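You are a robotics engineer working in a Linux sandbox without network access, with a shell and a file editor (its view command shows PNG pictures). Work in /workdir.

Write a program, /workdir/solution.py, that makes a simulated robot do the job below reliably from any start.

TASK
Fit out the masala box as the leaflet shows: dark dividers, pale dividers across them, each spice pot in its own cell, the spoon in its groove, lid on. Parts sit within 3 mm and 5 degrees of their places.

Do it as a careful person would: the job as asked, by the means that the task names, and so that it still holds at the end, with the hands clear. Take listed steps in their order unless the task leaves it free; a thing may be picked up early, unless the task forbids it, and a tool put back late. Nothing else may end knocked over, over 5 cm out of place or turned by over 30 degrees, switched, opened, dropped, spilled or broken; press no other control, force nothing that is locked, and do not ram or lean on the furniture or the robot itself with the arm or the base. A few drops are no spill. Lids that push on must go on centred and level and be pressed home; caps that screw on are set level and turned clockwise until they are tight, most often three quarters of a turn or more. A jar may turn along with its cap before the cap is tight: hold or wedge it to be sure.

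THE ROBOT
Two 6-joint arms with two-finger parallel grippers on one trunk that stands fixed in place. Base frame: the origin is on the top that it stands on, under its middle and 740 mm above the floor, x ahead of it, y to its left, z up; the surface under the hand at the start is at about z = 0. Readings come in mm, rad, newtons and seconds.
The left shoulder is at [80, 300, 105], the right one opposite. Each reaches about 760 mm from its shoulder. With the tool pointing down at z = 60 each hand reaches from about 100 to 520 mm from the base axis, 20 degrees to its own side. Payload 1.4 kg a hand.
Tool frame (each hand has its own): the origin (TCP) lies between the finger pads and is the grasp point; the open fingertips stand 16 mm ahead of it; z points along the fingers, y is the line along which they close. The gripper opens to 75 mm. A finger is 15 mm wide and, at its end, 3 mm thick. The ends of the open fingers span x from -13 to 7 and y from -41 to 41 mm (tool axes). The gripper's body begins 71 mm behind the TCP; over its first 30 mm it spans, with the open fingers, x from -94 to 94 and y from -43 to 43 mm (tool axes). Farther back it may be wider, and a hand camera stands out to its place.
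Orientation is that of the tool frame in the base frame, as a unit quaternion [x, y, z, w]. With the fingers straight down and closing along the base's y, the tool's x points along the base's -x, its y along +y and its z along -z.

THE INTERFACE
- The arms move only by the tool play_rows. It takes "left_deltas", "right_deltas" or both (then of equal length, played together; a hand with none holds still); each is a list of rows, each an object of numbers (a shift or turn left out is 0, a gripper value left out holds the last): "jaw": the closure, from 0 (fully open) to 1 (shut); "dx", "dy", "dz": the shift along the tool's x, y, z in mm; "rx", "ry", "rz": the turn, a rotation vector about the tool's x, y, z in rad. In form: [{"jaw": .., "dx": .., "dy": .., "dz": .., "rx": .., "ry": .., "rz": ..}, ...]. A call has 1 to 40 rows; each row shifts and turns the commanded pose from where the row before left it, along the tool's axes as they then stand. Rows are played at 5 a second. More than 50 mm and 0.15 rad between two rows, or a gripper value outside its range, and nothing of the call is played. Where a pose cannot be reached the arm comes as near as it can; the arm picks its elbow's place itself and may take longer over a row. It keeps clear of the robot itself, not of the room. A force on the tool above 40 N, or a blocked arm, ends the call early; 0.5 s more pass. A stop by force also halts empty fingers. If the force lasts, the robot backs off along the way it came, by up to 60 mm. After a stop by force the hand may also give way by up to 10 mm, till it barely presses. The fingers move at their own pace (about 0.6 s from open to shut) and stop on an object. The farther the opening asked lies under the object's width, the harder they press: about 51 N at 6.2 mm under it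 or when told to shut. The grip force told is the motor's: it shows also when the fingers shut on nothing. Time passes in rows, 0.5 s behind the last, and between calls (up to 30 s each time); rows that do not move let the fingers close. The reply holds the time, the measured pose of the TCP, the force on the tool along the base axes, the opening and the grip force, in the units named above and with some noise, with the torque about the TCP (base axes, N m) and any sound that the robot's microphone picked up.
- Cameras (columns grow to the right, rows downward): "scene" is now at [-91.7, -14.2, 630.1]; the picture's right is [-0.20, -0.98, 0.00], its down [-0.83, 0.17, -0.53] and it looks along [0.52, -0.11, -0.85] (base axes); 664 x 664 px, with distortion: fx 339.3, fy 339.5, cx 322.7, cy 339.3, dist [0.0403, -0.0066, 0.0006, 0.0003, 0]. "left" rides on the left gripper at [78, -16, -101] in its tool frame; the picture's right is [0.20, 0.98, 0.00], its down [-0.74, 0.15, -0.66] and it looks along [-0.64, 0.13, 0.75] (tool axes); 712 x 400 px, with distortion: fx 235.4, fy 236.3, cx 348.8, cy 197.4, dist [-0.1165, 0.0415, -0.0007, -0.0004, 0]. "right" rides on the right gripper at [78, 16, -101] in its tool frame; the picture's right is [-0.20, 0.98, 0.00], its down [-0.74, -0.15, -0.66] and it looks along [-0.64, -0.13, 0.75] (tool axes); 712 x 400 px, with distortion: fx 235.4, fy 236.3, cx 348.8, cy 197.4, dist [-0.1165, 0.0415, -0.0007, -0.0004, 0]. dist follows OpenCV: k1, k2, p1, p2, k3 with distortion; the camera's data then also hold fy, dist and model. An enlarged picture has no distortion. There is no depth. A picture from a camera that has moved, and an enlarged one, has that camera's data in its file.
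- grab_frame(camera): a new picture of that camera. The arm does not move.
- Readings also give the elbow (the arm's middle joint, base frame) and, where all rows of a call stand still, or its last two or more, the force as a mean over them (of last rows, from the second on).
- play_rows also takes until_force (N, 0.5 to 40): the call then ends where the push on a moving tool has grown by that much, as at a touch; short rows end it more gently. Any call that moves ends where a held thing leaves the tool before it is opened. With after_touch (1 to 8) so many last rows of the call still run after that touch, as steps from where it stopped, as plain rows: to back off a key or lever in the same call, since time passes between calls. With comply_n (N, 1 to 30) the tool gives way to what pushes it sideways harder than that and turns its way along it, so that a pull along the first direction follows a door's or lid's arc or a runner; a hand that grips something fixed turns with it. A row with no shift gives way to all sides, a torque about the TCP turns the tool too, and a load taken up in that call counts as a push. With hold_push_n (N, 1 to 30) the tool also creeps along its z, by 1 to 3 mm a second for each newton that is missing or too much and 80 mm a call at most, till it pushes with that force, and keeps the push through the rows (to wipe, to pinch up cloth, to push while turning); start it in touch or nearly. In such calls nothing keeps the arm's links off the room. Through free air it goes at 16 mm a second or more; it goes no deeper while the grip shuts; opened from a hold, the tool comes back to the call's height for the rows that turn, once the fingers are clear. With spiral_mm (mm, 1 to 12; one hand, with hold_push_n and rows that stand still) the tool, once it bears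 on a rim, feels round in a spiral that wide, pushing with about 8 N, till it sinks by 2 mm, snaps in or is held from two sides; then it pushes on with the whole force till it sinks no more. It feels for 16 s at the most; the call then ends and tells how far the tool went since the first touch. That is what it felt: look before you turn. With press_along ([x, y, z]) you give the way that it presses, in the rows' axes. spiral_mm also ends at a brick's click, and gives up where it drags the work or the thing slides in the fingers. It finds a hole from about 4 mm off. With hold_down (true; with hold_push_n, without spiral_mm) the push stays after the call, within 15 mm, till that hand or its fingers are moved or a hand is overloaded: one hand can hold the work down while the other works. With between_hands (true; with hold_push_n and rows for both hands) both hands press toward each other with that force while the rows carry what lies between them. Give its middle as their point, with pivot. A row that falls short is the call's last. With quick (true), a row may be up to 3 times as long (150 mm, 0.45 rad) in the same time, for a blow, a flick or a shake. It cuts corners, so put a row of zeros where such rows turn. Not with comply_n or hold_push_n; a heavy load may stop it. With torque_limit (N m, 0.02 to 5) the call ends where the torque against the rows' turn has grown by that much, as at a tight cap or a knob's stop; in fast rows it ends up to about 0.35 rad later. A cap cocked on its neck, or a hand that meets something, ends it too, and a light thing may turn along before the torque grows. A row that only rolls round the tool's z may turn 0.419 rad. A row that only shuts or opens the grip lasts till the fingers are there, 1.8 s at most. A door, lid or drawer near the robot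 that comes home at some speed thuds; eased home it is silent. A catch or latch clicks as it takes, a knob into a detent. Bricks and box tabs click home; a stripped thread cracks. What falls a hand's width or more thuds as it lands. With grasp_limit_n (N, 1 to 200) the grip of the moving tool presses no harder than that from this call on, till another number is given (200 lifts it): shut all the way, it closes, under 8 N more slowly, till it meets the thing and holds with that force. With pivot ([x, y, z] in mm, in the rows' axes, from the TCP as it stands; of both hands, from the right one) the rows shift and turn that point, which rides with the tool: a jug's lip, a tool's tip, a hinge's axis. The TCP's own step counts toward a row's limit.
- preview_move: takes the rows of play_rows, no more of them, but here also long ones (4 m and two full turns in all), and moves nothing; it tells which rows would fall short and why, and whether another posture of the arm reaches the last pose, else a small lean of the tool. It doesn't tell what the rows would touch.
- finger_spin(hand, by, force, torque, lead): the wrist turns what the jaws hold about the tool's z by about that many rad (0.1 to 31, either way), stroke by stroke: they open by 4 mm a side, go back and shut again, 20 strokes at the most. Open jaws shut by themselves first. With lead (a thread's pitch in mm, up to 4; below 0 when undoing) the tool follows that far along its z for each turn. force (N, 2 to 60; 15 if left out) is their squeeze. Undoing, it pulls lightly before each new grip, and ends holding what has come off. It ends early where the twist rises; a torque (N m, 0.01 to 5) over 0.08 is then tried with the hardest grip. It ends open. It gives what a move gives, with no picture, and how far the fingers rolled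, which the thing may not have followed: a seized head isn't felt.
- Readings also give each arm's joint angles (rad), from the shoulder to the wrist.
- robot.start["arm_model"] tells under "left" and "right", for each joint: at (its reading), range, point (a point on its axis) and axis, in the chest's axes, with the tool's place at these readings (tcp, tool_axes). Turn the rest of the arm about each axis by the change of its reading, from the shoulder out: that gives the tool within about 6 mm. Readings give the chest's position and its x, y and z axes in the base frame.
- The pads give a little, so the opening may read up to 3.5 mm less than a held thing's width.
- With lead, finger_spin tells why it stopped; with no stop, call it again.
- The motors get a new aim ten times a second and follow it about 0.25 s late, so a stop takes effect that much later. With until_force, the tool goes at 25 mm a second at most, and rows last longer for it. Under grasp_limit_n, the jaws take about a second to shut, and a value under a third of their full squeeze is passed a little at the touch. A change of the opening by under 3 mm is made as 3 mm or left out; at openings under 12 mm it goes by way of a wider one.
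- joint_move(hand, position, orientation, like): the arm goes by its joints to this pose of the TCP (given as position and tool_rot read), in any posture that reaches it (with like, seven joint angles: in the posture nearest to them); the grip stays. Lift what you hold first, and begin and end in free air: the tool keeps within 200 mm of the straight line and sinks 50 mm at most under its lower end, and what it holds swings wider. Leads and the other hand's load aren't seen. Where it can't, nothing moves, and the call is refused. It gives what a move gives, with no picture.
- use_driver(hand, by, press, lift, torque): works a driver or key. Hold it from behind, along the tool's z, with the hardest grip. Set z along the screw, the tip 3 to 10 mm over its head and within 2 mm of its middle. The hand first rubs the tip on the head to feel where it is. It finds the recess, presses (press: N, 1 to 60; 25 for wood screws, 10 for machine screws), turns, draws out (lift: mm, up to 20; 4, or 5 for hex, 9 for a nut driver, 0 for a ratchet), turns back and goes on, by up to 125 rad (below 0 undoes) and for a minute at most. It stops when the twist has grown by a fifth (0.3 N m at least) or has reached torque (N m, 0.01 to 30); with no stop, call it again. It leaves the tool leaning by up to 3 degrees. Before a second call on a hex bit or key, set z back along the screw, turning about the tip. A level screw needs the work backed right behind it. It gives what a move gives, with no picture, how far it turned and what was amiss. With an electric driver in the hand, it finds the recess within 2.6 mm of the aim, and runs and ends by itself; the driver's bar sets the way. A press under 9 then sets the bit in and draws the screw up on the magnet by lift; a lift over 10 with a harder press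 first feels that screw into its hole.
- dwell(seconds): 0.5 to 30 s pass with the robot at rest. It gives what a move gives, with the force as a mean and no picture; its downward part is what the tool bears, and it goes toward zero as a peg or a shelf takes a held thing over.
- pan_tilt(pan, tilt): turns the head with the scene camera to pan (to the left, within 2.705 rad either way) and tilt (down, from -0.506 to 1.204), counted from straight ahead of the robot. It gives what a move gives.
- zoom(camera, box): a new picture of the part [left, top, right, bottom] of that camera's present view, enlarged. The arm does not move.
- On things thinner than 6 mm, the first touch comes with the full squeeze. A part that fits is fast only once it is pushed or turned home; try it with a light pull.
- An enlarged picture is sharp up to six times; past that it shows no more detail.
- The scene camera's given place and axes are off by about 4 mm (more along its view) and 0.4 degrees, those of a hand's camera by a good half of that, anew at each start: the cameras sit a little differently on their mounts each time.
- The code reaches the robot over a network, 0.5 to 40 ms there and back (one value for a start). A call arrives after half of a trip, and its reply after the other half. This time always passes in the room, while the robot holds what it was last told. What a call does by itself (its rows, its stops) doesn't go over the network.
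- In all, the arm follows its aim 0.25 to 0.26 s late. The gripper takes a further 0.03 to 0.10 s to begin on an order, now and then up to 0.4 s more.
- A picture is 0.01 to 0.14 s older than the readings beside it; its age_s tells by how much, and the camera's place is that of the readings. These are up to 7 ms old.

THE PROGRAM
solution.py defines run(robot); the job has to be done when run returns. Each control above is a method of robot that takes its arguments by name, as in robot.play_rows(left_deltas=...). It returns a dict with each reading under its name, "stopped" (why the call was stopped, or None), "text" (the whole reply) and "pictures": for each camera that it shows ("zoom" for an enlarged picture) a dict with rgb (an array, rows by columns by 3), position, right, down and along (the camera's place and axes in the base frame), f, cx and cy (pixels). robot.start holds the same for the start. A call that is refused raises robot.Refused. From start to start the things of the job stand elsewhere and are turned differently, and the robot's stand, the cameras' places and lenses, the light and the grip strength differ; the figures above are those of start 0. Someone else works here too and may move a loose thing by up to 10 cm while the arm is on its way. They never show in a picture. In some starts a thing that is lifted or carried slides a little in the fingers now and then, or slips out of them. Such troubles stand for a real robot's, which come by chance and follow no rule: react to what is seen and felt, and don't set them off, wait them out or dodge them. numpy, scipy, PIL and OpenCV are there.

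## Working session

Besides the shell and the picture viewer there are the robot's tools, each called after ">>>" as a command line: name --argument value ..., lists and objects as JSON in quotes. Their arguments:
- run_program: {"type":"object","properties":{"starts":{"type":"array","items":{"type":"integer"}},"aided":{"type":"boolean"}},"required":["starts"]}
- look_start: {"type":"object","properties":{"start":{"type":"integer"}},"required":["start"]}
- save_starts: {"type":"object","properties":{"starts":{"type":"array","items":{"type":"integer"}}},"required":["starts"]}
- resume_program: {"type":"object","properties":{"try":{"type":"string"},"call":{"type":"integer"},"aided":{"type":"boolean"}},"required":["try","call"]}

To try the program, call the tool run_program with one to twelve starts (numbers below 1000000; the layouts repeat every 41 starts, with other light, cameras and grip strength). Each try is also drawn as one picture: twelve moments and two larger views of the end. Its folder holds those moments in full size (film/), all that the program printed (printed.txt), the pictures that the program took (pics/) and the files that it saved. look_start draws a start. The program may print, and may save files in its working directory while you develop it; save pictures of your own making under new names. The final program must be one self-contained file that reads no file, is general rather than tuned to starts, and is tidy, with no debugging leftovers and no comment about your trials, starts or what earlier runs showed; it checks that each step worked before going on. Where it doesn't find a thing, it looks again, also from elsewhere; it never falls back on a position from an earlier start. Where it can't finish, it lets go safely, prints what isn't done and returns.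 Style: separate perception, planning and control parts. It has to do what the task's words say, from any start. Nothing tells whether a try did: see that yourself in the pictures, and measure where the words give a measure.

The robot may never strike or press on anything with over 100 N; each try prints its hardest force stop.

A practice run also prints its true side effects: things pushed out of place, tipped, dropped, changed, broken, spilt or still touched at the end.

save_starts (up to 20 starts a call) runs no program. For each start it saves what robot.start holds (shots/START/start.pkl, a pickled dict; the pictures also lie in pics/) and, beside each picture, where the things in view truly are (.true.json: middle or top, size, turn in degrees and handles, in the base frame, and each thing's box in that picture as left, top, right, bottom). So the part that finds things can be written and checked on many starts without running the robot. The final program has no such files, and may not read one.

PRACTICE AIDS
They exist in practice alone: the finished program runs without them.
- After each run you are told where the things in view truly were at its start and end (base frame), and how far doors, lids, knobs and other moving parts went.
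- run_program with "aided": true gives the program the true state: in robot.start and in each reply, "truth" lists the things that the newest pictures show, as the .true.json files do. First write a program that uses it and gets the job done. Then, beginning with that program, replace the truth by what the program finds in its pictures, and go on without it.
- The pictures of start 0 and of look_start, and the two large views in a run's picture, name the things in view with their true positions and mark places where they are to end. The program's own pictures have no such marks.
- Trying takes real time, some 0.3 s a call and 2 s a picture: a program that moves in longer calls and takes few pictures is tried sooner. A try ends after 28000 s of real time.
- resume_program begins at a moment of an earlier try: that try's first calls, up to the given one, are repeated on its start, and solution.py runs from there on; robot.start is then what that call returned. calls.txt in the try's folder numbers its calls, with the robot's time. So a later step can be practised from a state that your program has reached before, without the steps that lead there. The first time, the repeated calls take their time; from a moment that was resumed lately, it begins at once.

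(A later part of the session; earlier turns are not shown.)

```bash
cd /workdir; ls dev dev/s; wc -l dev/s/*; cat dev/build.sh
```

```text
dev:
C8.pkl
a.png
b.png
base.py
build.sh
cam.py
dims.py
fing.py
fit0.py
kin0.py
m1.png
m2.png
mont.py
res1.pkl
res2.pkl
s
sol.py
summ.py
t1.py
t2.py
t3.py
t4.py
tile.py
tt.py
u1.py
u2.py
u3.py
u4.py
u5.py
u6.py
u7.py
v1.py
v2.py
v3.py
v4.py
x

dev/s:
10_geometry.py
20_kit.py
30_arms.py
35_world.py
40_fitting.py
45_search.py
50_eyes.py
60_planning.py
70_control.py
  201 dev/s/10_geometry.py
   72 dev/s/20_kit.py
  180 dev/s/30_arms.py
   59 dev/s/35_world.py
  223 dev/s/40_fitting.py
  131 dev/s/45_search.py
  243 dev/s/50_eyes.py
  236 dev/s/60_planning.py
   95 dev/s/70_control.py
 1440 total
#!/bin/sh
cd /workdir/dev; cat s/*.py > sol.py
```

```bash
cd /workdir/dev/s; cat 10_geometry.py 20_kit.py
```

```text
"""Fits out the masala box as its leaflet shows.

Lengths are in mm and angles in rad. A pose is a 4 x 4 matrix; a small change of a pose is a
six-vector (shift, then turn) in that pose's own axes.

The file has these parts: geometry, the parts of the kit, the arms' model, perception, planning,
control, and the job itself.
"""
import itertools

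import cv2
import numpy as np
from scipy.optimize import linear_sum_assignment
from scipy.spatial.transform import Rotation

DEG = np.pi / 180
HANDS = ("left", "right")


class Trouble(Exception):
    """A step did not work out."""


# ======================================================================================
# Geometry
# ======================================================================================

def rot(vector):
    return cv2.Rodrigues(np.array(vector, float))[0]


def rx(angle):
    return rot((angle, 0, 0))


def ry(angle):
    return rot((0, angle, 0))


def rz(angle):
    return rot((0, 0, angle))


def rotvec(R):
    return Rotation.from_matrix(R).as_rotvec()


def pose(R=None, p=(0, 0, 0)):
    T = np.eye(4)
    T[:3, 3] = p
    if R is not None:
        T[:3, :3] = R
    return T


def shift(x=0.0, y=0.0, z=0.0):
    return pose(None, (x, y, z))


def flat(x, y, yaw=0.0, z=0.0):
    """The pose of something that stands upright."""
    return pose(rz(yaw), (x, y, z))


def inv(T):
    return pose(T[:3, :3].T, -T[:3, :3].T @ T[:3, 3])


def apply(T, points):
    return np.asarray(points, float) @ T[:3, :3].T + T[:3, 3]


def twist(change):
    return pose(rot(change[3:]), change[:3])


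def change(A, B):
    """The six-vector that leads from pose A to pose B."""
    T = inv(A) @ B
    return np.r_[T[:3, 3], rotvec(T[:3, :3])]


def adjoint(T):
    """Carries a six-vector from the axes of T into those that T is given in."""
    R, p = T[:3, :3], T[:3, 3]
    return np.block([[R, np.cross(p, R.T).T], [np.zeros((3, 3)), R]])


def spread(shifts, turns):
    """A covariance from standard deviations in mm and in degrees."""
    return np.diag(np.r_[np.broadcast_to(shifts, 3), np.broadcast_to(turns, 3) * DEG] ** 2)


def yaw_of(T):
    return np.arctan2(T[1, 0], T[0, 0])


def lean_of(T):
    return np.arccos(np.clip(T[2, 2], -1, 1))


def grounded(T, z=0.0):
    return flat(T[0, 3], T[1, 3], yaw_of(T), z)


def apart(A, B):
    """The level distance between two poses."""
    return np.hypot(*(A[:2, 3] - B[:2, 3]))


def between(A, B, part):
    turn = rotvec(A[:3, :3].T @ B[:3, :3])
    return pose(A[:3, :3] @ rot(turn * part), A[:3, 3] + (B[:3, 3] - A[:3, 3]) * part)


def grid(*axes):
    return np.array(list(itertools.product(*axes)), float)


def circle(radius, z, count):
    angle = np.arange(count) * 2 * np.pi / count
    return np.c_[radius * np.cos(angle), radius * np.sin(angle), np.full(count, z)]


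class Shape:
    """A solid of blocks (x0, x1, y0, y1, z0, z1) and upright drums (x, y, radius, z0, z1).

    Its outline is made of the blocks' creases, the drums' sides and the given rings (x, y, radius, z).
    """

    def __init__(self, blocks=(), drums=(), rings=(), step=3.0):
        blocks = np.array(blocks, float).reshape(-1, 3, 2)
        self.low, self.high = blocks.min(2), blocks.max(2)
        self.drums = np.array(drums, float).reshape(-1, 5)
        self.step = step
        edges = list(self._creases())
        for x, y, radius, z in rings:
            ring = circle(1.0, 0.0, int(2 * np.pi * radius / step))
            edges.append((ring * radius + (x, y, z), np.cross((0, 0, 1), ring)))
        self.points, self.tangents = (np.vstack(part) for part in zip(*edges))
        lows = [*self.low, *[(x - r, y - r, z0) for x, y, r, z0, _ in self.drums]]
        highs = [*self.high, *[(x + r, y + r, z1) for x, y, r, _, z1 in self.drums]]
        self.bounds = np.array([np.min(lows, 0), np.max(highs, 0)])
        self.corners = grid(*self.bounds.T)

    def _creases(self):
        axes = np.eye(3)
        for (low, high), a in itertools.product(zip(self.low, self.high), range(3)):
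            u, w = (a + 1) % 3, (a + 2) % 3
            count = max(1, round((high[a] - low[a]) / self.step))
            along = low[a] + (np.arange(count) + 0.5) * (high[a] - low[a]) / count
            for at_u, at_w in grid((low[u], high[u]), (low[w], high[w])):
                line = along[:, None] * axes[a] + at_u * axes[u] + at_w * axes[w]
                solid = sum(self.distance(line + 0.05 * (i * axes[u] + j * axes[w])) < 0
                            for i in (-1, 1) for j in (-1, 1))
                line = line[solid % 2 == 1]
                yield line, np.tile(axes[a], (len(line), 1))

    def outline(self, eye):
        """Points on the edges that may show from this eye, and the edges' directions there."""
        points, tangents = [self.points], [self.tangents]
        for x, y, radius, z0, z1 in self.drums:
            way = eye[:2] - (x, y)
            if np.hypot(*way) > 1.1 * radius:
                z = np.arange(z0 + self.step / 2, z1, self.step)
                for side in (-1, 1):
                    angle = np.arctan2(way[1], way[0]) + side * np.arccos(radius / np.hypot(*way))
                    points.append(grid([x + radius * np.cos(angle)], [y + radius * np.sin(angle)], z))
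                    tangents.append(np.tile((0.0, 0.0, 1.0), (len(z), 1)))
        return np.vstack(points), np.vstack(tangents)

    def hides(self, eye, points, skin=0.08):
        """Whether the solid lies between the eye and each point."""
        way = points - eye
        way[np.abs(way) < 1e-9] = 1e-9
        a = (self.low + skin - eye) / way[:, None]
        b = (self.high - skin - eye) / way[:, None]
        enter, leave = np.minimum(a, b).max(2), np.maximum(a, b).min(2)
        hidden = ((enter < leave) & (enter < 1) & (leave > 0)).any(1)
        for x, y, radius, z0, z1 in self.drums:
            off, square = eye[:2] - (x, y), (way[:, :2] ** 2).sum(1)
            middle = -way[:, :2] @ off / square
            half = np.sqrt(np.maximum(middle ** 2 - (off @ off - (radius - skin) ** 2) / square, 0))
            a, b = (z0 + skin - eye[2]) / way[:, 2], (z1 - skin - eye[2]) / way[:, 2]
            enter = np.maximum(middle - half, np.minimum(a, b))
            leave = np.minimum(middle + half, np.maximum(a, b))
            hidden |= (enter < leave) & (enter < 1) & (leave > 0)
        return hidden

    def distance(self, points):
        """How far each point lies from the solid; below zero inside it."""
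        def from_gaps(gaps):
            return np.linalg.norm(np.maximum(gaps, 0), axis=-1) + np.minimum(gaps.max(-1), 0)
        gaps = np.maximum(self.low - points[:, None], points[:, None] - self.high)
        nearest = from_gaps(gaps).min(1, initial=np.inf)
        for x, y, radius, z0, z1 in self.drums:
            gaps = np.c_[np.hypot(points[:, 0] - x, points[:, 1] - y) - radius,
                         np.maximum(z0 - points[:, 2], points[:, 2] - z1)]
            nearest = np.minimum(nearest, from_gaps(gaps))
        return nearest


# ======================================================================================
# The parts of the kit and their places, from the leaflet
#
# Each part's frame lies under its middle. The box's x runs along the groove to the right and
# its y from the groove to the back.
# ======================================================================================

FLOOR, LEDGE, RIM = 6.0, 24.0, 34.0
GRID_Y, PITCH, SLOT = 16.0, 58.0, 2.6
DIVIDER_HALF, DIVIDER_HEIGHT = 87.5, 26.0
POT_RADIUS, POT_HEIGHT = 25.0, 42.0
SPOON_REST_HEIGHT = 12.0
LEAFLET_LEAN = 30 * DEG


def unslotted(half):
    """The stretches of a wall or a divider that lie beside its two slots."""
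    inner, outer = PITCH / 2 - SLOT, PITCH / 2 + SLOT
    return (-half, -outer), (-inner, inner), (outer, half)


def box_shape():
    front, back = GRID_Y - 88, GRID_Y + 88
    blocks = [(-98, 98, -114, 114, 0, FLOOR), (-63, 63, -104, -77, FLOOR, 20),
              (-88, 88, back, 108, FLOOR, RIM), (-88, 88, -108, -104, FLOOR, RIM), (-88, 88, -77, front, FLOOR, RIM)]
    for s in (-1, 1):
        blocks += [(s * 92, s * 98, -114, 114, FLOOR, LEDGE), (-92, 92, s * 108, s * 114, FLOOR, LEDGE),
                   (s * 88, s * 92, -108, 108, FLOOR, RIM), (s * 63, s * 88, -104, -77, FLOOR, RIM)]
        blocks += [(a, b, GRID_Y + s * 85, GRID_Y + s * 88, FLOOR, RIM) for a, b in unslotted(88)]
        blocks += [(s * 85, s * 88, GRID_Y + a, GRID_Y + b, FLOOR, RIM) for a, b in unslotted(85)]
    return Shape(blocks)


def divider_shape(notches_up):
    whole, notched = ((0, 13), (13, 26)) if notches_up else ((13, 26), (0, 13))
    return Shape([(-DIVIDER_HALF, DIVIDER_HALF, -2, 2, *whole)]
                 + [(a, b, -2, 2, *notched) for a, b in unslotted(DIVIDER_HALF)], step=2.0)


def lid_shape():
    blocks = [(-84, 84, -5, 5, 30, 33)]
    for s in (-1, 1):
        blocks += [(s * 93, s * 98, -114, 114, 0, 30), (-93, 93, s * 109, s * 114, 0, 30),
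                   (s * 84, s * 98, -114, 114, 30, 33), (-84, 84, s * 100, s * 114, 30, 33)]
    return Shape(blocks, drums=[(0, 0, 9, 45, 55)])


BOX, LID = box_shape(), lid_shape()
DARK, PALE = divider_shape(True), divider_shape(False)
POT = Shape(drums=[(0, 0, POT_RADIUS, 0, 41)], step=2.0,
            rings=[(0, 0, 25.15, 7.3), (0, 0, 25.15, 30.1), (0, 0, 25.2, 41), (0, 0, 22.1, POT_HEIGHT)])
SPOON = Shape([(-56, 36, -4.5, 4.5, 1, 5)], drums=[(45, 0, 9, 1, 6)], step=1.5,
              rings=[(45, 0, 11, 6.3), (45, 0, 9.7, 6.3)])
RACK = Shape([(-55, 55, -50, 50, 0, FLOOR)]
             + [(s * 39, s * 51, y0, y1, FLOOR, 14.6) for s in (-1, 1)
                for y0, y1 in ((-50, -44.3), (-39.7, -16.3), (-11.7, 11.7), (16.3, 39.7), (44.3, 50))])
SPOON_REST = Shape([(-40, 40, -15, 15, 0, 3), (-38, -32, -14.8, 14.8, 3, 12), (32, 38, -14.8, 14.8, 3, 12)], step=3.0)
LEAFLET = Shape([(0, 1, -210, 210, 0, 300)], step=6.0)

# Where the dividers stand in their rack, and where they go in the box.
RACKED = [(kind, shift(0, y, FLOOR)) for kind, y in (("dark", 42), ("dark", 14), ("pale", -14), ("pale", -42))]
SLOTS = {"dark": [flat(0, GRID_Y + s * PITCH / 2, 0, FLOOR) for s in (1, -1)],
         "pale": [flat(s * PITCH / 2, GRID_Y, 90 * DEG, FLOOR) for s in (1, -1)]}

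# The pots, row by row from the back and each row from the left.
POT_ROWS = (("yellow", "red", "green"), ("black", "white", "brown"), ("orange", "pink", "beige"))
CELLS = {colour: shift((column - 1) * PITCH, GRID_Y + (1 - row) * PITCH, FLOOR)
         for row, colours in enumerate(POT_ROWS) for column, colour in enumerate(colours)}
GROOVE = shift(0, -90.5, 20)
LID_ON = shift(0, 0, LEDGE)
```

```bash
cd /workdir/dev/s; cat 30_arms.py 35_world.py
```

```text
# ======================================================================================
# The arms: kinematics, bulk, and the model of what their readings leave out
# ======================================================================================

BASES = {"left": np.array([60.0, 300.0, 0.0]), "right": np.array([60.0, -300.0, 0.0])}
SHOULDER, UPPER_ARM, FOREARM, WRIST = np.array([20.0, 0, 105]), 264.0, np.array([245.0, 0, 60]), 74.0
WRIST_IN_TOOL = np.array([-44.0, 0, -166.3])
TOOL_AXES = np.array([[0, 0, 1.0], [0, 1, 0], [-1, 0, 0]])
JOINT_LOW = np.array([-2.5, -1.45, 0.42, -1.53, -1.53, -2.05])
JOINT_HIGH = np.array([2.5, 2.0, 3.0, 1.53, 1.53, 2.05])
FULL_OPENING, FINGERTIP = 75.0, 16.0


def pointing(heading, tilt=0.0):
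    """The tool's axes with the fingers down, then tilted out towards the heading."""
    return rz(heading) @ ry(np.pi - tilt)


def joints_for(hand, tool):
    """The joint angles that put the tool at this pose, or None."""
    centre = apply(tool, WRIST_IN_TOOL) - BASES[hand]
    swing = np.arctan2(centre[1], centre[0])
    M = rz(-swing) @ tool[:3, :3] @ TOOL_AXES.T
    pitch = np.arctan2(-M[2, 0], M[0, 0])
    out = np.hypot(*centre[:2]) - WRIST * np.cos(pitch) - SHOULDER[0]
    up = centre[2] + WRIST * np.sin(pitch) - SHOULDER[2]
    forearm = np.linalg.norm(FOREARM)
    cosine = (out ** 2 + up ** 2 - UPPER_ARM ** 2 - forearm ** 2) / (2 * UPPER_ARM * forearm)
    if abs(cosine) > 1:
        return None
    bend = np.arccos(cosine)
    shoulder = np.arctan2(out, up) - np.arctan2(forearm * np.sin(bend), UPPER_ARM + forearm * cosine)
    elbow = bend + np.arctan2(FOREARM[2], FOREARM[0])
    return np.array([swing, shoulder, elbow, pitch - shoulder - elbow + np.pi / 2,
                     np.arcsin(np.clip(M[1, 0], -1, 1)), np.arctan2(-M[1, 2], M[1, 1])])


def joint_room(q):
    """How far the joints are from their limits."""
    return -1.0 if q is None else min((q - JOINT_LOW).min(), (JOINT_HIGH - q).min())


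def links(hand, q):
    """The places of shoulder, elbow and wrist, and the tool's pose."""
    R = rz(q[0])
    shoulder = BASES[hand] + R @ SHOULDER
    R = R @ ry(q[1])
    elbow = shoulder + R[:, 2] * UPPER_ARM
    R = R @ ry(q[2] - np.pi / 2)
    wrist = elbow + R @ FOREARM
    R = R @ ry(q[3])
    centre = wrist + R[:, 0] * WRIST
    R = R @ rz(q[4]) @ rx(q[5]) @ TOOL_AXES
    return shoulder, elbow, wrist, pose(R, centre - R @ WRIST_IN_TOOL)


def tool_at(hand, q):
    return links(hand, q)[3]


def finger_points(opening):
    """Points on both fingers' surfaces, in the tool's frame."""
    points = []
    for z, back, thick in ((16, -5, 3), (9, -10, 4.5), (1, -16, 6), (-11, -26, 9), (-24, -38, 14),
                           (-40, -52, 19), (-55, -65, 25)):
        for x, y in ((8, 0), (8, thick), (back / 2, 0.8 * thick), (back, 0), (back, 0.5 * thick)):
            points += [(x, side * (opening / 2 + y), z) for side in (-1, 1)]
    return np.array(points, float)


def body_balls(hand):
    """Balls (x, y, z, radius) that cover the gripper's body and camera, in the tool's frame."""
    side = -1 if hand == "left" else 1
    body = np.c_[grid((-78, -37, 4), (-30, 0, 30), (-82, -108)), np.full(18, 19.0)]
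    return np.vstack([body, [(82, 17 * side, -105, 23), (50, 10 * side, -120, 18), (20, 0, -128, 18),
                             (-44, 0, -130, 42), (*WRIST_IN_TOOL, 46)]])


def arm_balls(hand, q):
    """Balls that cover the links, from the upper arm to the wrist."""
    shoulder, elbow, wrist, _ = links(hand, q)
    knee = elbow + rz(q[0]) @ ry(q[1] + q[2] - np.pi / 2) @ (60, 0, 60)
    upper = [(*(shoulder + (elbow - shoulder) * t), r) for t, r in ((0.3, 40), (0.55, 42), (0.8, 55), (1, 58))]
    lower = [(*(knee + (wrist - knee) * t), r) for t, r in ((0, 52), (0.33, 42), (0.66, 42), (1, 48))]
    return np.array(upper + lower)


class ArmModel:
    """What one arm's readings leave out, learnt from what its camera sees.

    The unknowns are an offset of each joint, the give of shoulder, elbow and wrist under the
    arm's weight, and a shift of the base against the scene camera's view.
    """

    PLAY = spread(0.6, 0.12)

    def __init__(self, hand):
        self.hand = hand
        self.values = np.zeros(12)
        self.cov = np.diag(np.r_[np.array([1.5, 1.5, 1.5, 2.5, 2.5, 2.5, 0.7, 0.7, 0.4]) * DEG, 5, 5, 3] ** 2)

    def _offsets(self, q, values):
        shoulder, elbow, wrist, tool = links(self.hand, q)
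        weight, outward = apply(tool, (-30, 0, -110)), rz(q[0])[:, 0]
        levers = np.array([(weight - joint) @ outward for joint in (shoulder, elbow, wrist)]) / (300, 300, 100)
        return values[:6] + np.r_[0, values[6:9] * levers, 0, 0]

    def _true(self, q, values):
        return shift(*values[9:]) @ tool_at(self.hand, q + self._offsets(q, values))

    def true(self, q):
        """Where the tool truly is when the joints read q."""
        return self._true(q, self.values)

    def joints(self, tool):
        """What the joints read when the tool truly is at this pose, or None."""
        q = joints_for(self.hand, shift(*-self.values[9:]) @ tool)
        return q if q is None else q - self._offsets(q - self._offsets(q, self.values), self.values)

    def _slopes(self, q):
        here = self.true(q)
        return np.array([change(here, self._true(q, self.values + step)) for step in 1e-3 * np.eye(12)]).T / 1e-3

    def doubt(self, q):
        """The covariance of the tool's true pose, in the tool's axes."""
        slopes = self._slopes(q)
        return slopes @ self.cov @ slopes.T + self.PLAY

    def learn(self, q, known, seen, noise):
        """Takes in that a thing whose pose is known, to the given covariance, appeared at the pose seen."""
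        carry = adjoint(inv(known) @ self.true(q))
        H = carry @ self._slopes(q)
        S = H @ self.cov @ H.T + noise + carry @ self.PLAY @ carry.T
        miss = -change(known, seen)
        surprise = miss @ np.linalg.solve(S, miss)
        if surprise < 60:
            gain = self.cov @ H.T @ np.linalg.inv(S)
            self.values += gain @ miss
            self.cov -= gain @ H @ self.cov
        return surprise < 60


class Arm:
    """One arm as it was last read, what it was last told, and its camera."""

    def __init__(self, hand, start):
        self.hand, self.model = hand, ArmModel(hand)
        self.read(start)
        picture = start["pictures"][hand]
        self.lens, self.mount = Lens(picture), inv(self.reading) @ camera_pose(picture)
        self.aim, self.aim_sure = self.reading, False
        self.park = np.r_[self.q[0], -30 * DEG, 74 * DEG, 46 * DEG, 0, 0]
        self.calibrated = False

    def read(self, reply):
        self.reading = pose(Rotation.from_quat(reply[f"{self.hand}_tool_rot"]).as_matrix(),
                            reply[f"{self.hand}_position"])
        angles, side = reply[f"{self.hand}_joint angles"], -1 if self.hand == "left" else 1
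        self.q = np.array([side * angles[0], angles[1], angles[3], angles[4],
                           -side * (angles[5] - np.pi / 2), side * angles[6]])
        self.opening = reply[f"{self.hand}_opening"]
        self.force = np.array(reply[f"{self.hand}_ft_force"], float)

    @property
    def pose(self):
        """Where the tool truly is, as far as that is known."""
        return self.model.true(self.q) @ inv(tool_at(self.hand, self.q)) @ self.reading

    @property
    def parked(self):
        return np.abs(self.q - self.park).max() < 0.1

    def reading_at(self, tool):
        """What the tool's pose reads when it truly is at this pose."""
        q = self.model.joints(tool)
        if q is None:
            raise Trouble(f"the {self.hand} arm cannot reach that far")
        return tool_at(self.hand, q)


# ======================================================================================
# What is known about the table
# ======================================================================================

class Thing:
    """A part with its pose. place is counted from its base: another thing, an arm, or None for the table."""

    def __init__(self, name, kind, shape, base=None, place=None):
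        self.name, self.kind, self.shape = name, kind, shape
        self.base, self.place = base, place
        self.doubt = 1.0

    @property
    def known(self):
        return self.place is not None and (not isinstance(self.base, Thing) or self.base.known)

    @property
    def pose(self):
        return self.place if self.base is None else self.base.pose @ self.place

    def put(self, base, place, doubt=1.0):
        self.base, self.place, self.doubt = base, place, doubt


class World:
    def __init__(self):
        self.box, self.lid = Thing("box", "box", BOX), Thing("lid", "lid", LID)
        self.rack, self.leaflet = Thing("divider rack", "rack", RACK), Thing("leaflet", "leaflet", LEAFLET)
        self.rest = Thing("spoon rest", "rest", SPOON_REST)
        self.spoon = Thing("spoon", "spoon", SPOON, self.rest, shift(z=SPOON_REST_HEIGHT))
        self.dividers = [Thing(f"{kind} divider", kind, DARK if kind == "dark" else PALE, self.rack, place)
                         for kind, place in RACKED]
        self.pots = {colour: Thing(f"{colour} pot", "pot", POT) for colour in CELLS}
        self.things = [self.leaflet, self.box, self.lid, self.rack, self.rest, self.spoon,
                       *self.dividers, *self.pots.values()]
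        self.table = np.vstack([circle(70, 0, 8)[:, :2] + (x, base[1]) for base in BASES.values() for x in (-180, 60)])

    def on(self, base):
        return [thing for thing in self.things if thing.base is base and thing.place is not None]

    def group(self, thing):
        """The shapes of a thing and of what it carries, with their poses in its frame."""
        return [(thing.shape, np.eye(4))] + [(part.shape, part.place) for part in self.on(thing)]

    def around(self, thing=None):
        """The shapes and poses of all that is known, but for this thing and what it carries."""
        return [(other.shape, other.pose) for other in self.things
                if other.known and (thing is None or thing not in (other, other.base))]

    def widen_table(self, points):
        self.table = cv2.convexHull(np.vstack([self.table, points]).astype(np.float32))[:, 0]

    def inside_table(self, points):
        """How far each point lies inside the table's edge, seen from above."""
        sides = np.roll(self.table, -1, 0) - self.table
        inward = sides[:, ::-1] * (-1, 1) / np.linalg.norm(sides, axis=1)[:, None]
        return (points[:, :2] @ inward.T - (self.table * inward).sum(1)).min(1)
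```

```bash
cd /workdir/dev/s; cat 40_fitting.py 45_search.py
```

```text
# ======================================================================================
# Perception: pictures, and fitting the parts' edges to them
# ======================================================================================

def camera_pose(picture):
    axes = np.array([picture["right"], picture["down"], picture["along"]]).T
    return pose(Rotation.from_matrix(axes).as_matrix(), picture["position"])


class Lens:
    def __init__(self, picture):
        self.size = np.array(picture["rgb"].shape[1::-1])
        self.f = np.array([picture["f"], picture.get("fy", picture["f"])])
        self.centre = np.array([picture["cx"], picture["cy"]])
        self.dist = np.array(picture.get("dist", np.zeros(5)), float)

    def pixels(self, points):
        """Pixels of points in the camera's axes; those behind or beside it land far outside."""
        x, y = np.moveaxis(points[..., :2] / np.maximum(points[..., 2:], 1e-3), -1, 0)
        k1, k2, p1, p2, k3 = self.dist
        r = np.minimum(x * x + y * y, 5.0)
        gain = 1 + r * (k1 + r * (k2 + r * k3))
        bent = np.stack([x * gain + 2 * p1 * x * y + p2 * (r + 2 * x * x),
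                         y * gain + 2 * p2 * x * y + p1 * (r + 2 * y * y)], -1)
        return np.where(points[..., 2:] > 5, np.clip(bent * self.f + self.centre, -9999, 9999), -9999.0)

    def rays(self, pixels):
        K = np.array([[self.f[0], 0, self.centre[0]], [0, self.f[1], self.centre[1]], [0, 0, 1]])
        plane = cv2.undistortPoints(np.array(pixels, float)[:, None], K, self.dist)[:, 0]
        return np.c_[plane, np.ones(len(plane))]

    def shows(self, pixels, border=4):
        return ((pixels > border) & (pixels < self.size - 1 - border)).all(-1)


def chroma(logs):
    """Red and blue against green, which the light's strength does not change."""
    return logs[..., [0, 2]] - logs[..., 1:2]


def sample(image, pixels):
    pixels = pixels.astype(np.float32)
    values = cv2.remap(image, pixels[..., 0], pixels[..., 1], cv2.INTER_LINEAR, borderMode=cv2.BORDER_REPLICATE)
    return values.reshape(*pixels.shape[:2], -1)


class View:
    """A picture, the pose of its camera, and a mask of where the robot is in the way."""

    def __init__(self, picture, camera, table_chroma=None):
        self.lens, self.camera = Lens(picture), camera
        self.logs = cv2.GaussianBlur(np.log(picture["rgb"].astype(np.float32) + 8), (0, 0), 0.6)
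        self.covered = np.zeros(self.logs.shape[:2], np.uint8)
        if table_chroma is not None:
            self.mark_table(table_chroma)

    def mark_table(self, table_chroma):
        """Rates each pixel from 0, the table's colour, to 1, that of something else."""
        unlike = np.linalg.norm(chroma(cv2.GaussianBlur(self.logs, (0, 0), 0.7)) - table_chroma, axis=-1)
        self.foreign = np.clip((unlike - 0.14) / 0.22, 0, 1).astype(np.float32)

    def project(self, points):
        return self.lens.pixels(apply(inv(self.camera), points))

    def on_level(self, pixels, z=0.0):
        """The points at height z that these pixels show."""
        rays = self.lens.rays(pixels) @ self.camera[:3, :3].T
        return self.camera[:3, 3] + rays * ((z - self.camera[2, 3]) / np.minimum(rays[:, 2:], -1e-3))

    def cover(self, points, margin=3.0):
        """Masks the convex hull of these points."""
        local = apply(inv(self.camera), points)
        pixels = self.lens.pixels(local[local[:, 2] > 5])
        if len(pixels) >= 3:
            hull = cv2.convexHull(np.round(pixels).astype(np.int32))
            cv2.fillConvexPoly(self.covered, hull, 1)
            cv2.polylines(self.covered, [hull], True, 1, max(1, int(2 * margin)))

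    def open_at(self, pixels):
        inside = self.lens.shows(pixels)
        column, row = np.moveaxis(np.where(inside[..., None], pixels, 0).astype(int), -1, 0)
        return inside & (self.covered[row, column] == 0)


def hidden_by(solids, eye, points, skin=0.08):
    """Whether any of the solids, each a shape and its pose, hides each point from the eye."""
    hidden = np.zeros(len(points), bool)
    for shape, T in solids:
        back = inv(T)
        hidden |= shape.hides(apply(back, eye), apply(back, points), skin)
    return hidden


def edge_peaks(image, pixels, normals, reach, stride, polarity=None, count=4):
    """The strongest steps of an image along each normal: their offsets in pixels and their sizes."""
    offsets = np.arange(-reach - 2, reach + 3) * stride
    line = pixels[:, None] + offsets[:, None] * normals[:, None]
    along = (normals[:, ::-1] * (-stride, stride))[:, None]
    profile = sum(sample(image, line + k * along) for k in range(-2, 3)) / 5
    step = profile[:, 2:] - profile[:, :-2]
    size = np.linalg.norm(step, axis=2) if polarity is None else step[..., 0] * polarity[:, None]
    before, here, after = size[:, :-2], size[:, 1:-1], size[:, 2:]
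    peak = (here > before) & (here >= after) & (here > 0)
    between_pixels = np.where(peak, 0.5 * (before - after) / np.minimum(before - 2 * here + after, -1e-9), 0)
    best = np.argsort(-here * peak, axis=1)[:, :count]
    return (np.take_along_axis(offsets[2:-2] + stride * between_pixels, best, 1),
            np.take_along_axis(here * peak, best, 1))


class Fit:
    """Finds the pose of a rigid group of parts from their edges in one or more views.

    parts are shapes with their poses in the group's frame, others are solids that stand around.
    guess and cov tell what is known beforehand. The result is in pose; score tells from 0 to 1
    how well the edges were met, count how many points of them were in view, and noise is the
    covariance that the pictures alone leave.
    """

    def __init__(self, views, parts, guess, cov, others=(), starts=120):
        self.views, self.parts, self.others = views, parts, list(others)
        self.guess, self.cov, self.pose = guess, cov, guess
        self.score, self.count, self.noise = 0.0, 0, cov
        self.random = np.random.default_rng(0)
        for by_silhouette, search, tries in self._stages(starts):
            if not self._step(by_silhouette, search, tries):
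                return

    def _stages(self, starts):
        """Silhouettes against the table lead from a rough guess; all the edges finish."""
        search = self.cov
        if self._swing(search) > 7:
            for _ in range(2):
                yield True, search, starts
                search = search / 6
        while self._swing(search) > 5:
            yield False, search, starts
            search = search / 4
        yield False, search, starts
        yield False, search / 16, starts // 6
        yield False, search / 100, 1

    def _swing(self, cov):
        """By how many pixels the edges move, typically, within this covariance."""
        slopes = [self._edges(view, 150)[3] for view in self.views]
        return max((np.sqrt(np.mean((J @ cov * J).sum(1))) for J in slopes if len(J)), default=0.0)

    def _solids(self):
        return [(shape, self.pose @ T) for shape, T in self.parts] + self.others

    def _edges(self, view, most):
        """The edge points in view: pixels, normals, and how each moves along its normal with the pose."""
        eye, points, tangents = view.camera[:3, 3], [], []
        for shape, T in self.parts:
            p, t = shape.outline(apply(inv(self.pose @ T), eye))
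            points.append(apply(T, p))
            tangents.append(t @ T[:3, :3].T)
        points, tangents = np.vstack(points), np.vstack(tangents)
        to_camera = inv(view.camera) @ self.pose
        keep = np.flatnonzero(view.open_at(view.lens.pixels(apply(to_camera, points))))
        keep = self.random.permutation(keep)[:3 * most]
        keep = keep[~hidden_by(self._solids(), eye, apply(self.pose, points[keep]))][:most]
        points, tangents = points[keep], tangents[keep]
        pixels = view.lens.pixels(apply(to_camera, points))
        moves = np.stack([view.lens.pixels(apply(to_camera, points + 0.01 * axis)) - pixels
                          for axis in np.eye(3)], 1) / 0.01
        along = np.einsum("ni,nij->nj", tangents, moves)
        normals = along[:, ::-1] * (1, -1) / (np.linalg.norm(along, axis=1)[:, None] + 1e-9)
        slopes = np.einsum("nij,nj->ni", moves, normals)
        return points, pixels, normals, np.c_[slopes, np.cross(points, slopes)]

    def _matches(self, view, by_silhouette, search, most):
        """For each edge point in view: its slopes, and the offsets and worth of the steps it may lie on."""
        _, pixels, normals, J = self._edges(view, 3 * most if by_silhouette else most)
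        if len(J) < 4:
            return None
        reach = 3 * np.sqrt(np.percentile((J @ search * J).sum(1), 90)) + 3
        if not by_silhouette:
            stride = max(1.0, reach / 20)
            image = view.logs if stride < 1.3 else cv2.GaussianBlur(view.logs, (0, 0), 0.5 * stride)
            offsets, sizes = edge_peaks(image, pixels, normals, int(reach / stride), stride, count=5)
            return J, offsets, sizes ** 2 / (sizes ** 2 + 0.06 ** 2)
        gap = max(2.0, view.lens.f[0] / 300)
        behind, ahead = (hidden_by(self._solids(), view.camera[:3, 3], view.on_level(pixels + s * gap * normals, 0.2), 0)
                         for s in (-1, 1))
        rim = behind != ahead
        if rim.sum() < 4:
            return None
        stride = max(1.0, reach / 30)
        image = cv2.GaussianBlur(view.foreign, (0, 0), 0.6 * stride)
        offsets, sizes = edge_peaks(image, pixels[rim], normals[rim], int(reach / stride), stride,
                                    np.where(ahead[rim], 1, -1), 5)
        return J[rim], offsets, sizes ** 2 / (sizes ** 2 + 0.2 ** 2)

    def _step(self, by_silhouette, search, tries):
        """Slides the edges onto the pictures' steps from many starts and keeps the best outcome."""
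        found = [self._matches(view, by_silhouette, search, 350 if tries > 1 else 1500) for view in self.views]
        found = [match for match in found if match]
        if not found:
            return by_silhouette
        J, offsets, worth = (np.vstack(part) for part in zip(*found))
        prior, so_far = np.linalg.inv(self.cov), change(self.guess, self.pose)
        moves = self.random.normal(size=(tries, 6)) @ np.linalg.cholesky(search).T * 1.2
        moves[0] = 0
        swing = np.sqrt(np.mean((J @ search * J).sum(1)))
        finest = max(2.0 if by_silhouette else 1.0, swing / 6)
        products = (J[:, :, None] * J[:, None]).reshape(len(J), 36)
        for width in np.geomspace(max(swing / 1.5, finest), finest, 7):
            misses = offsets - (moves @ J.T)[..., None]
            weights = worth / (1 + (misses / width) ** 2) ** 2
            nearest = weights.argmax(2)[..., None]
            weights, misses = (np.take_along_axis(part, nearest, 2)[..., 0] for part in (weights, misses))
            trust = min(1.0, 300 / len(J)) / width ** 2
            information = trust * (weights @ products).reshape(-1, 6, 6)
            pull = trust * (weights * misses) @ J - (so_far + moves) @ prior
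            moves += np.linalg.solve(information + prior, pull[..., None])[..., 0]
        total = so_far + moves
        best = np.argmax(weights.mean(1) - 0.002 * (total @ prior * total).sum(1))
        self.pose = self.pose @ twist(moves[best])
        self.score, self.count = weights[best].mean(), len(J)
        self.noise = np.linalg.inv(information[best] + 1e-4 * prior)
        return True


# ======================================================================================
# Perception: finding the parts from afar, by their colours on a top-down map
# ======================================================================================

# Red and blue against green, and brightness against the table's, all as logarithms.
POT_COLOURS = {"yellow": (0.29, -1.39, 0.22), "red": (1.07, -0.14, -0.79), "green": (-0.22, -0.71, 0.08),
               "black": (0.09, -0.06, -0.78), "white": (0.02, -0.05, 0.49), "brown": (0.33, -0.35, -0.48),
               "orange": (0.69, -0.72, -0.21), "pink": (0.63, 0.19, -0.2), "beige": (0.12, -0.3, 0.29)}
MATERIALS = {"wood": ((0.36, -0.29, -0.7), (0.17, 0.17, 0.6)), "pale": ((0.15, -0.34, 0.1), (0.17, 0.17, 0.35)),
             "dark": ((0.1, -0.12, -1.2), (0.25, 0.25, 0.45)), "paper": ((0.02, -0.07, 0.35), (0.09, 0.09, 0.4))}


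def table_colour(view):
    """The commonest chroma in front of the robot, and the brightness that goes with it."""
    pixels = view.project(grid(np.arange(0, 600, 8), np.arange(-500, 500, 8), [0]))
    logs = sample(view.logs, pixels[None, view.open_at(pixels)])[0]
    tints = chroma(logs)
    counts, reds, blues = np.histogram2d(*tints.T, bins=50, range=((-1, 1), (-1, 1)))
    red, blue = np.unravel_index(cv2.blur(counts, (3, 3)).argmax(), counts.shape)
    alike = np.hypot(*(tints - (reds[red] + 0.02, blues[blue] + 0.02)).T) < 0.1
    return np.median(tints[alike], 0), np.median(logs[alike, 1])


def frame_of(x, y, width):
    """The four strips that lie round a rectangle of these half sizes."""
    return [(-x - width, x + width, s * y, s * (y + width)) for s in (-1, 1)] + \
           [(s * x, s * (x + width), -y, y) for s in (-1, 1)]


def pattern_of(thing, world):
    """How a thing looks from above: the height to look at, and strips that show or lack a material."""
    if thing.kind == "box":
        return 20, [("wood", 1.0, frame_of(76, 92, 16)), ("foreign", 0.7, [(-70, 70, -85, 85)]),
                    ("wood", -0.7, frame_of(110, 126, 12))]
    if thing.kind == "lid":
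        return 24, [("wood", 1.0, frame_of(86, 102, 12)), ("wood", -0.3, frame_of(112, 128, 10)),
                    ("wood", -1.0, [(-62, 62, 22, 78), (-62, 62, -78, -22)])]
    if thing.kind == "leaflet":
        return 0, [("paper", 1.0, [(3, 110, -195, 195)]), ("paper", -1.0, [(-30, -6, -210, 210)]),
                   ("paper", -0.5, [(-20, 70, 235, 265), (-20, 70, -265, -235)])]
    if thing.kind == "rack":
        strips = [(part.kind, 0.3, [(-85, 85, part.place[1, 3] - 5, part.place[1, 3] + 5)]) for part in world.on(thing)]
        return 20, strips + [("foreign", 0.5, [(-50, 50, -45, 45)]), ("foreign", -0.5, frame_of(100, 62, 10))]
    if thing.kind == "rest":
        return 12, [("pale", 1.0, [(-52, 52, -4, 4)]), ("foreign", 0.3, [(-38, 38, -11, 11)]),
                    ("foreign", -1.0, frame_of(64, 24, 10))]
    raise ValueError(thing.kind)


class TopView:
    """A view laid out as a map at one height."""

    CELL, LOW, HIGH = 3.0, np.array([-200.0, -850.0]), np.array([950.0, 900.0])

    def __init__(self, view, z, brightness):
        x, y = np.meshgrid(*(np.arange(a, b, self.CELL) for a, b in zip(self.LOW, self.HIGH)))
        self.points = np.stack([x, y, np.full_like(x, z)], -1)
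        pixels = view.project(self.points)
        logs = sample(view.logs, pixels)
        self.open = view.open_at(pixels)
        self.colour = np.dstack([chroma(logs), logs[..., 1] - brightness])
        self.foreign = sample(view.foreign, pixels)[..., 0]

    def material(self, name):
        if name == "foreign":
            share = self.foreign
        else:
            middle, width = MATERIALS[name]
            share = np.exp(-0.5 * (((self.colour - middle) / width) ** 2).sum(-1))
        return np.where(self.open, share, 0.3).astype(np.float32)

    def table_points(self):
        """The outline of the largest patch of the table's colour."""
        bare = cv2.morphologyEx((self.open & (self.foreign < 0.1)).astype(np.uint8), cv2.MORPH_OPEN, np.ones((5, 5)))
        _, labels, stats, _ = cv2.connectedComponentsWithStats(bare)
        large = 1 + np.flatnonzero(stats[1:, cv2.CC_STAT_AREA] * self.CELL ** 2 > 100 ** 2)
        return self.points[np.isin(labels, large)][:, :2]

    def _peaks(self, scores, count, gap):
        scores = scores.copy()
        for _ in range(count):
            row, column = np.unravel_index(scores.argmax(), scores.shape)
            yield scores[row, column], row, column
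            cv2.circle(scores, (int(column), int(row)), int(gap / self.CELL), -9, -1)

    def places(self, pattern, allowed, count=3):
        """The poses at which a pattern fits best."""
        reach = int(1.42 * max(np.abs(strips).max() for _, _, strips in pattern) / self.CELL) + 1
        offsets = np.stack(np.meshgrid(*[np.arange(-reach, reach + 1) * self.CELL] * 2), -1)
        maps = {name: self.material(name) for name, _, _ in pattern}
        yaws, scores = np.arange(0, 360, 6) * DEG, []
        for yaw in yaws:
            x, y = np.moveaxis(offsets @ rz(yaw)[:2, :2], -1, 0)
            kernels = dict.fromkeys(maps, 0.0)
            for name, weight, strips in pattern:
                inside = np.any([((x - a) * (x - b) <= 0) & ((y - c) * (y - d) <= 0) for a, b, c, d in strips], 0)
                kernels[name] = kernels[name] + weight * inside / inside.sum()
            scores.append(sum(cv2.filter2D(maps[name], -1, kernels[name].astype(np.float32)) for name in maps))
        best, which = np.where(allowed, np.max(scores, 0), -9).astype(np.float32), np.argmax(scores, 0)
        return [flat(*self.points[row, column, :2], yaws[which[row, column]])
                for _, row, column in self._peaks(best, count, 30)]

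    def discs(self, allowed, count):
        """The places that look most like a pot's top: an even disc that differs from what lies round it."""
        offsets = np.arange(-12, 13) * self.CELL
        radius = np.hypot(*np.meshgrid(offsets, offsets))
        disc, ring = (((a <= radius) & (radius <= b)).astype(np.float32) for a, b in ((0, 17), (28, 35)))
        disc, ring = disc / disc.sum(), ring / ring.sum()
        colour = (self.colour * (1, 1, 0.6)).astype(np.float32)
        inner = cv2.filter2D(colour, -1, disc)
        uneven = np.sqrt(np.maximum(cv2.filter2D(colour ** 2, -1, disc) - inner ** 2, 0).sum(-1))
        foreign = self.material("foreign")
        scores = cv2.filter2D(foreign, -1, disc) - cv2.filter2D(foreign, -1, ring) - 1.5 * uneven
        peaks = self._peaks(np.where(allowed & self.open, scores, -9).astype(np.float32), count, 36)
        return [flat(*self.points[row, column, :2]) for score, row, column in peaks if score > 0.05]


def top_colour(view, pot, brightness):
    """The colour of a pot's top at this pose, or None where too little of it shows."""
    pixels = view.project(apply(pot, np.vstack([circle(r, POT_HEIGHT, r * 2) for r in (5, 11, 17)])))
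    shown = view.open_at(pixels)
    if shown.mean() < 0.3:
        return None
    logs = np.median(sample(view.logs, pixels[None, shown])[0], 0)
    return np.r_[chroma(logs), logs[1] - brightness]


def colour_gap(colour, name):
    return np.linalg.norm((colour - POT_COLOURS[name]) * (1, 0.8, 0.5))
```

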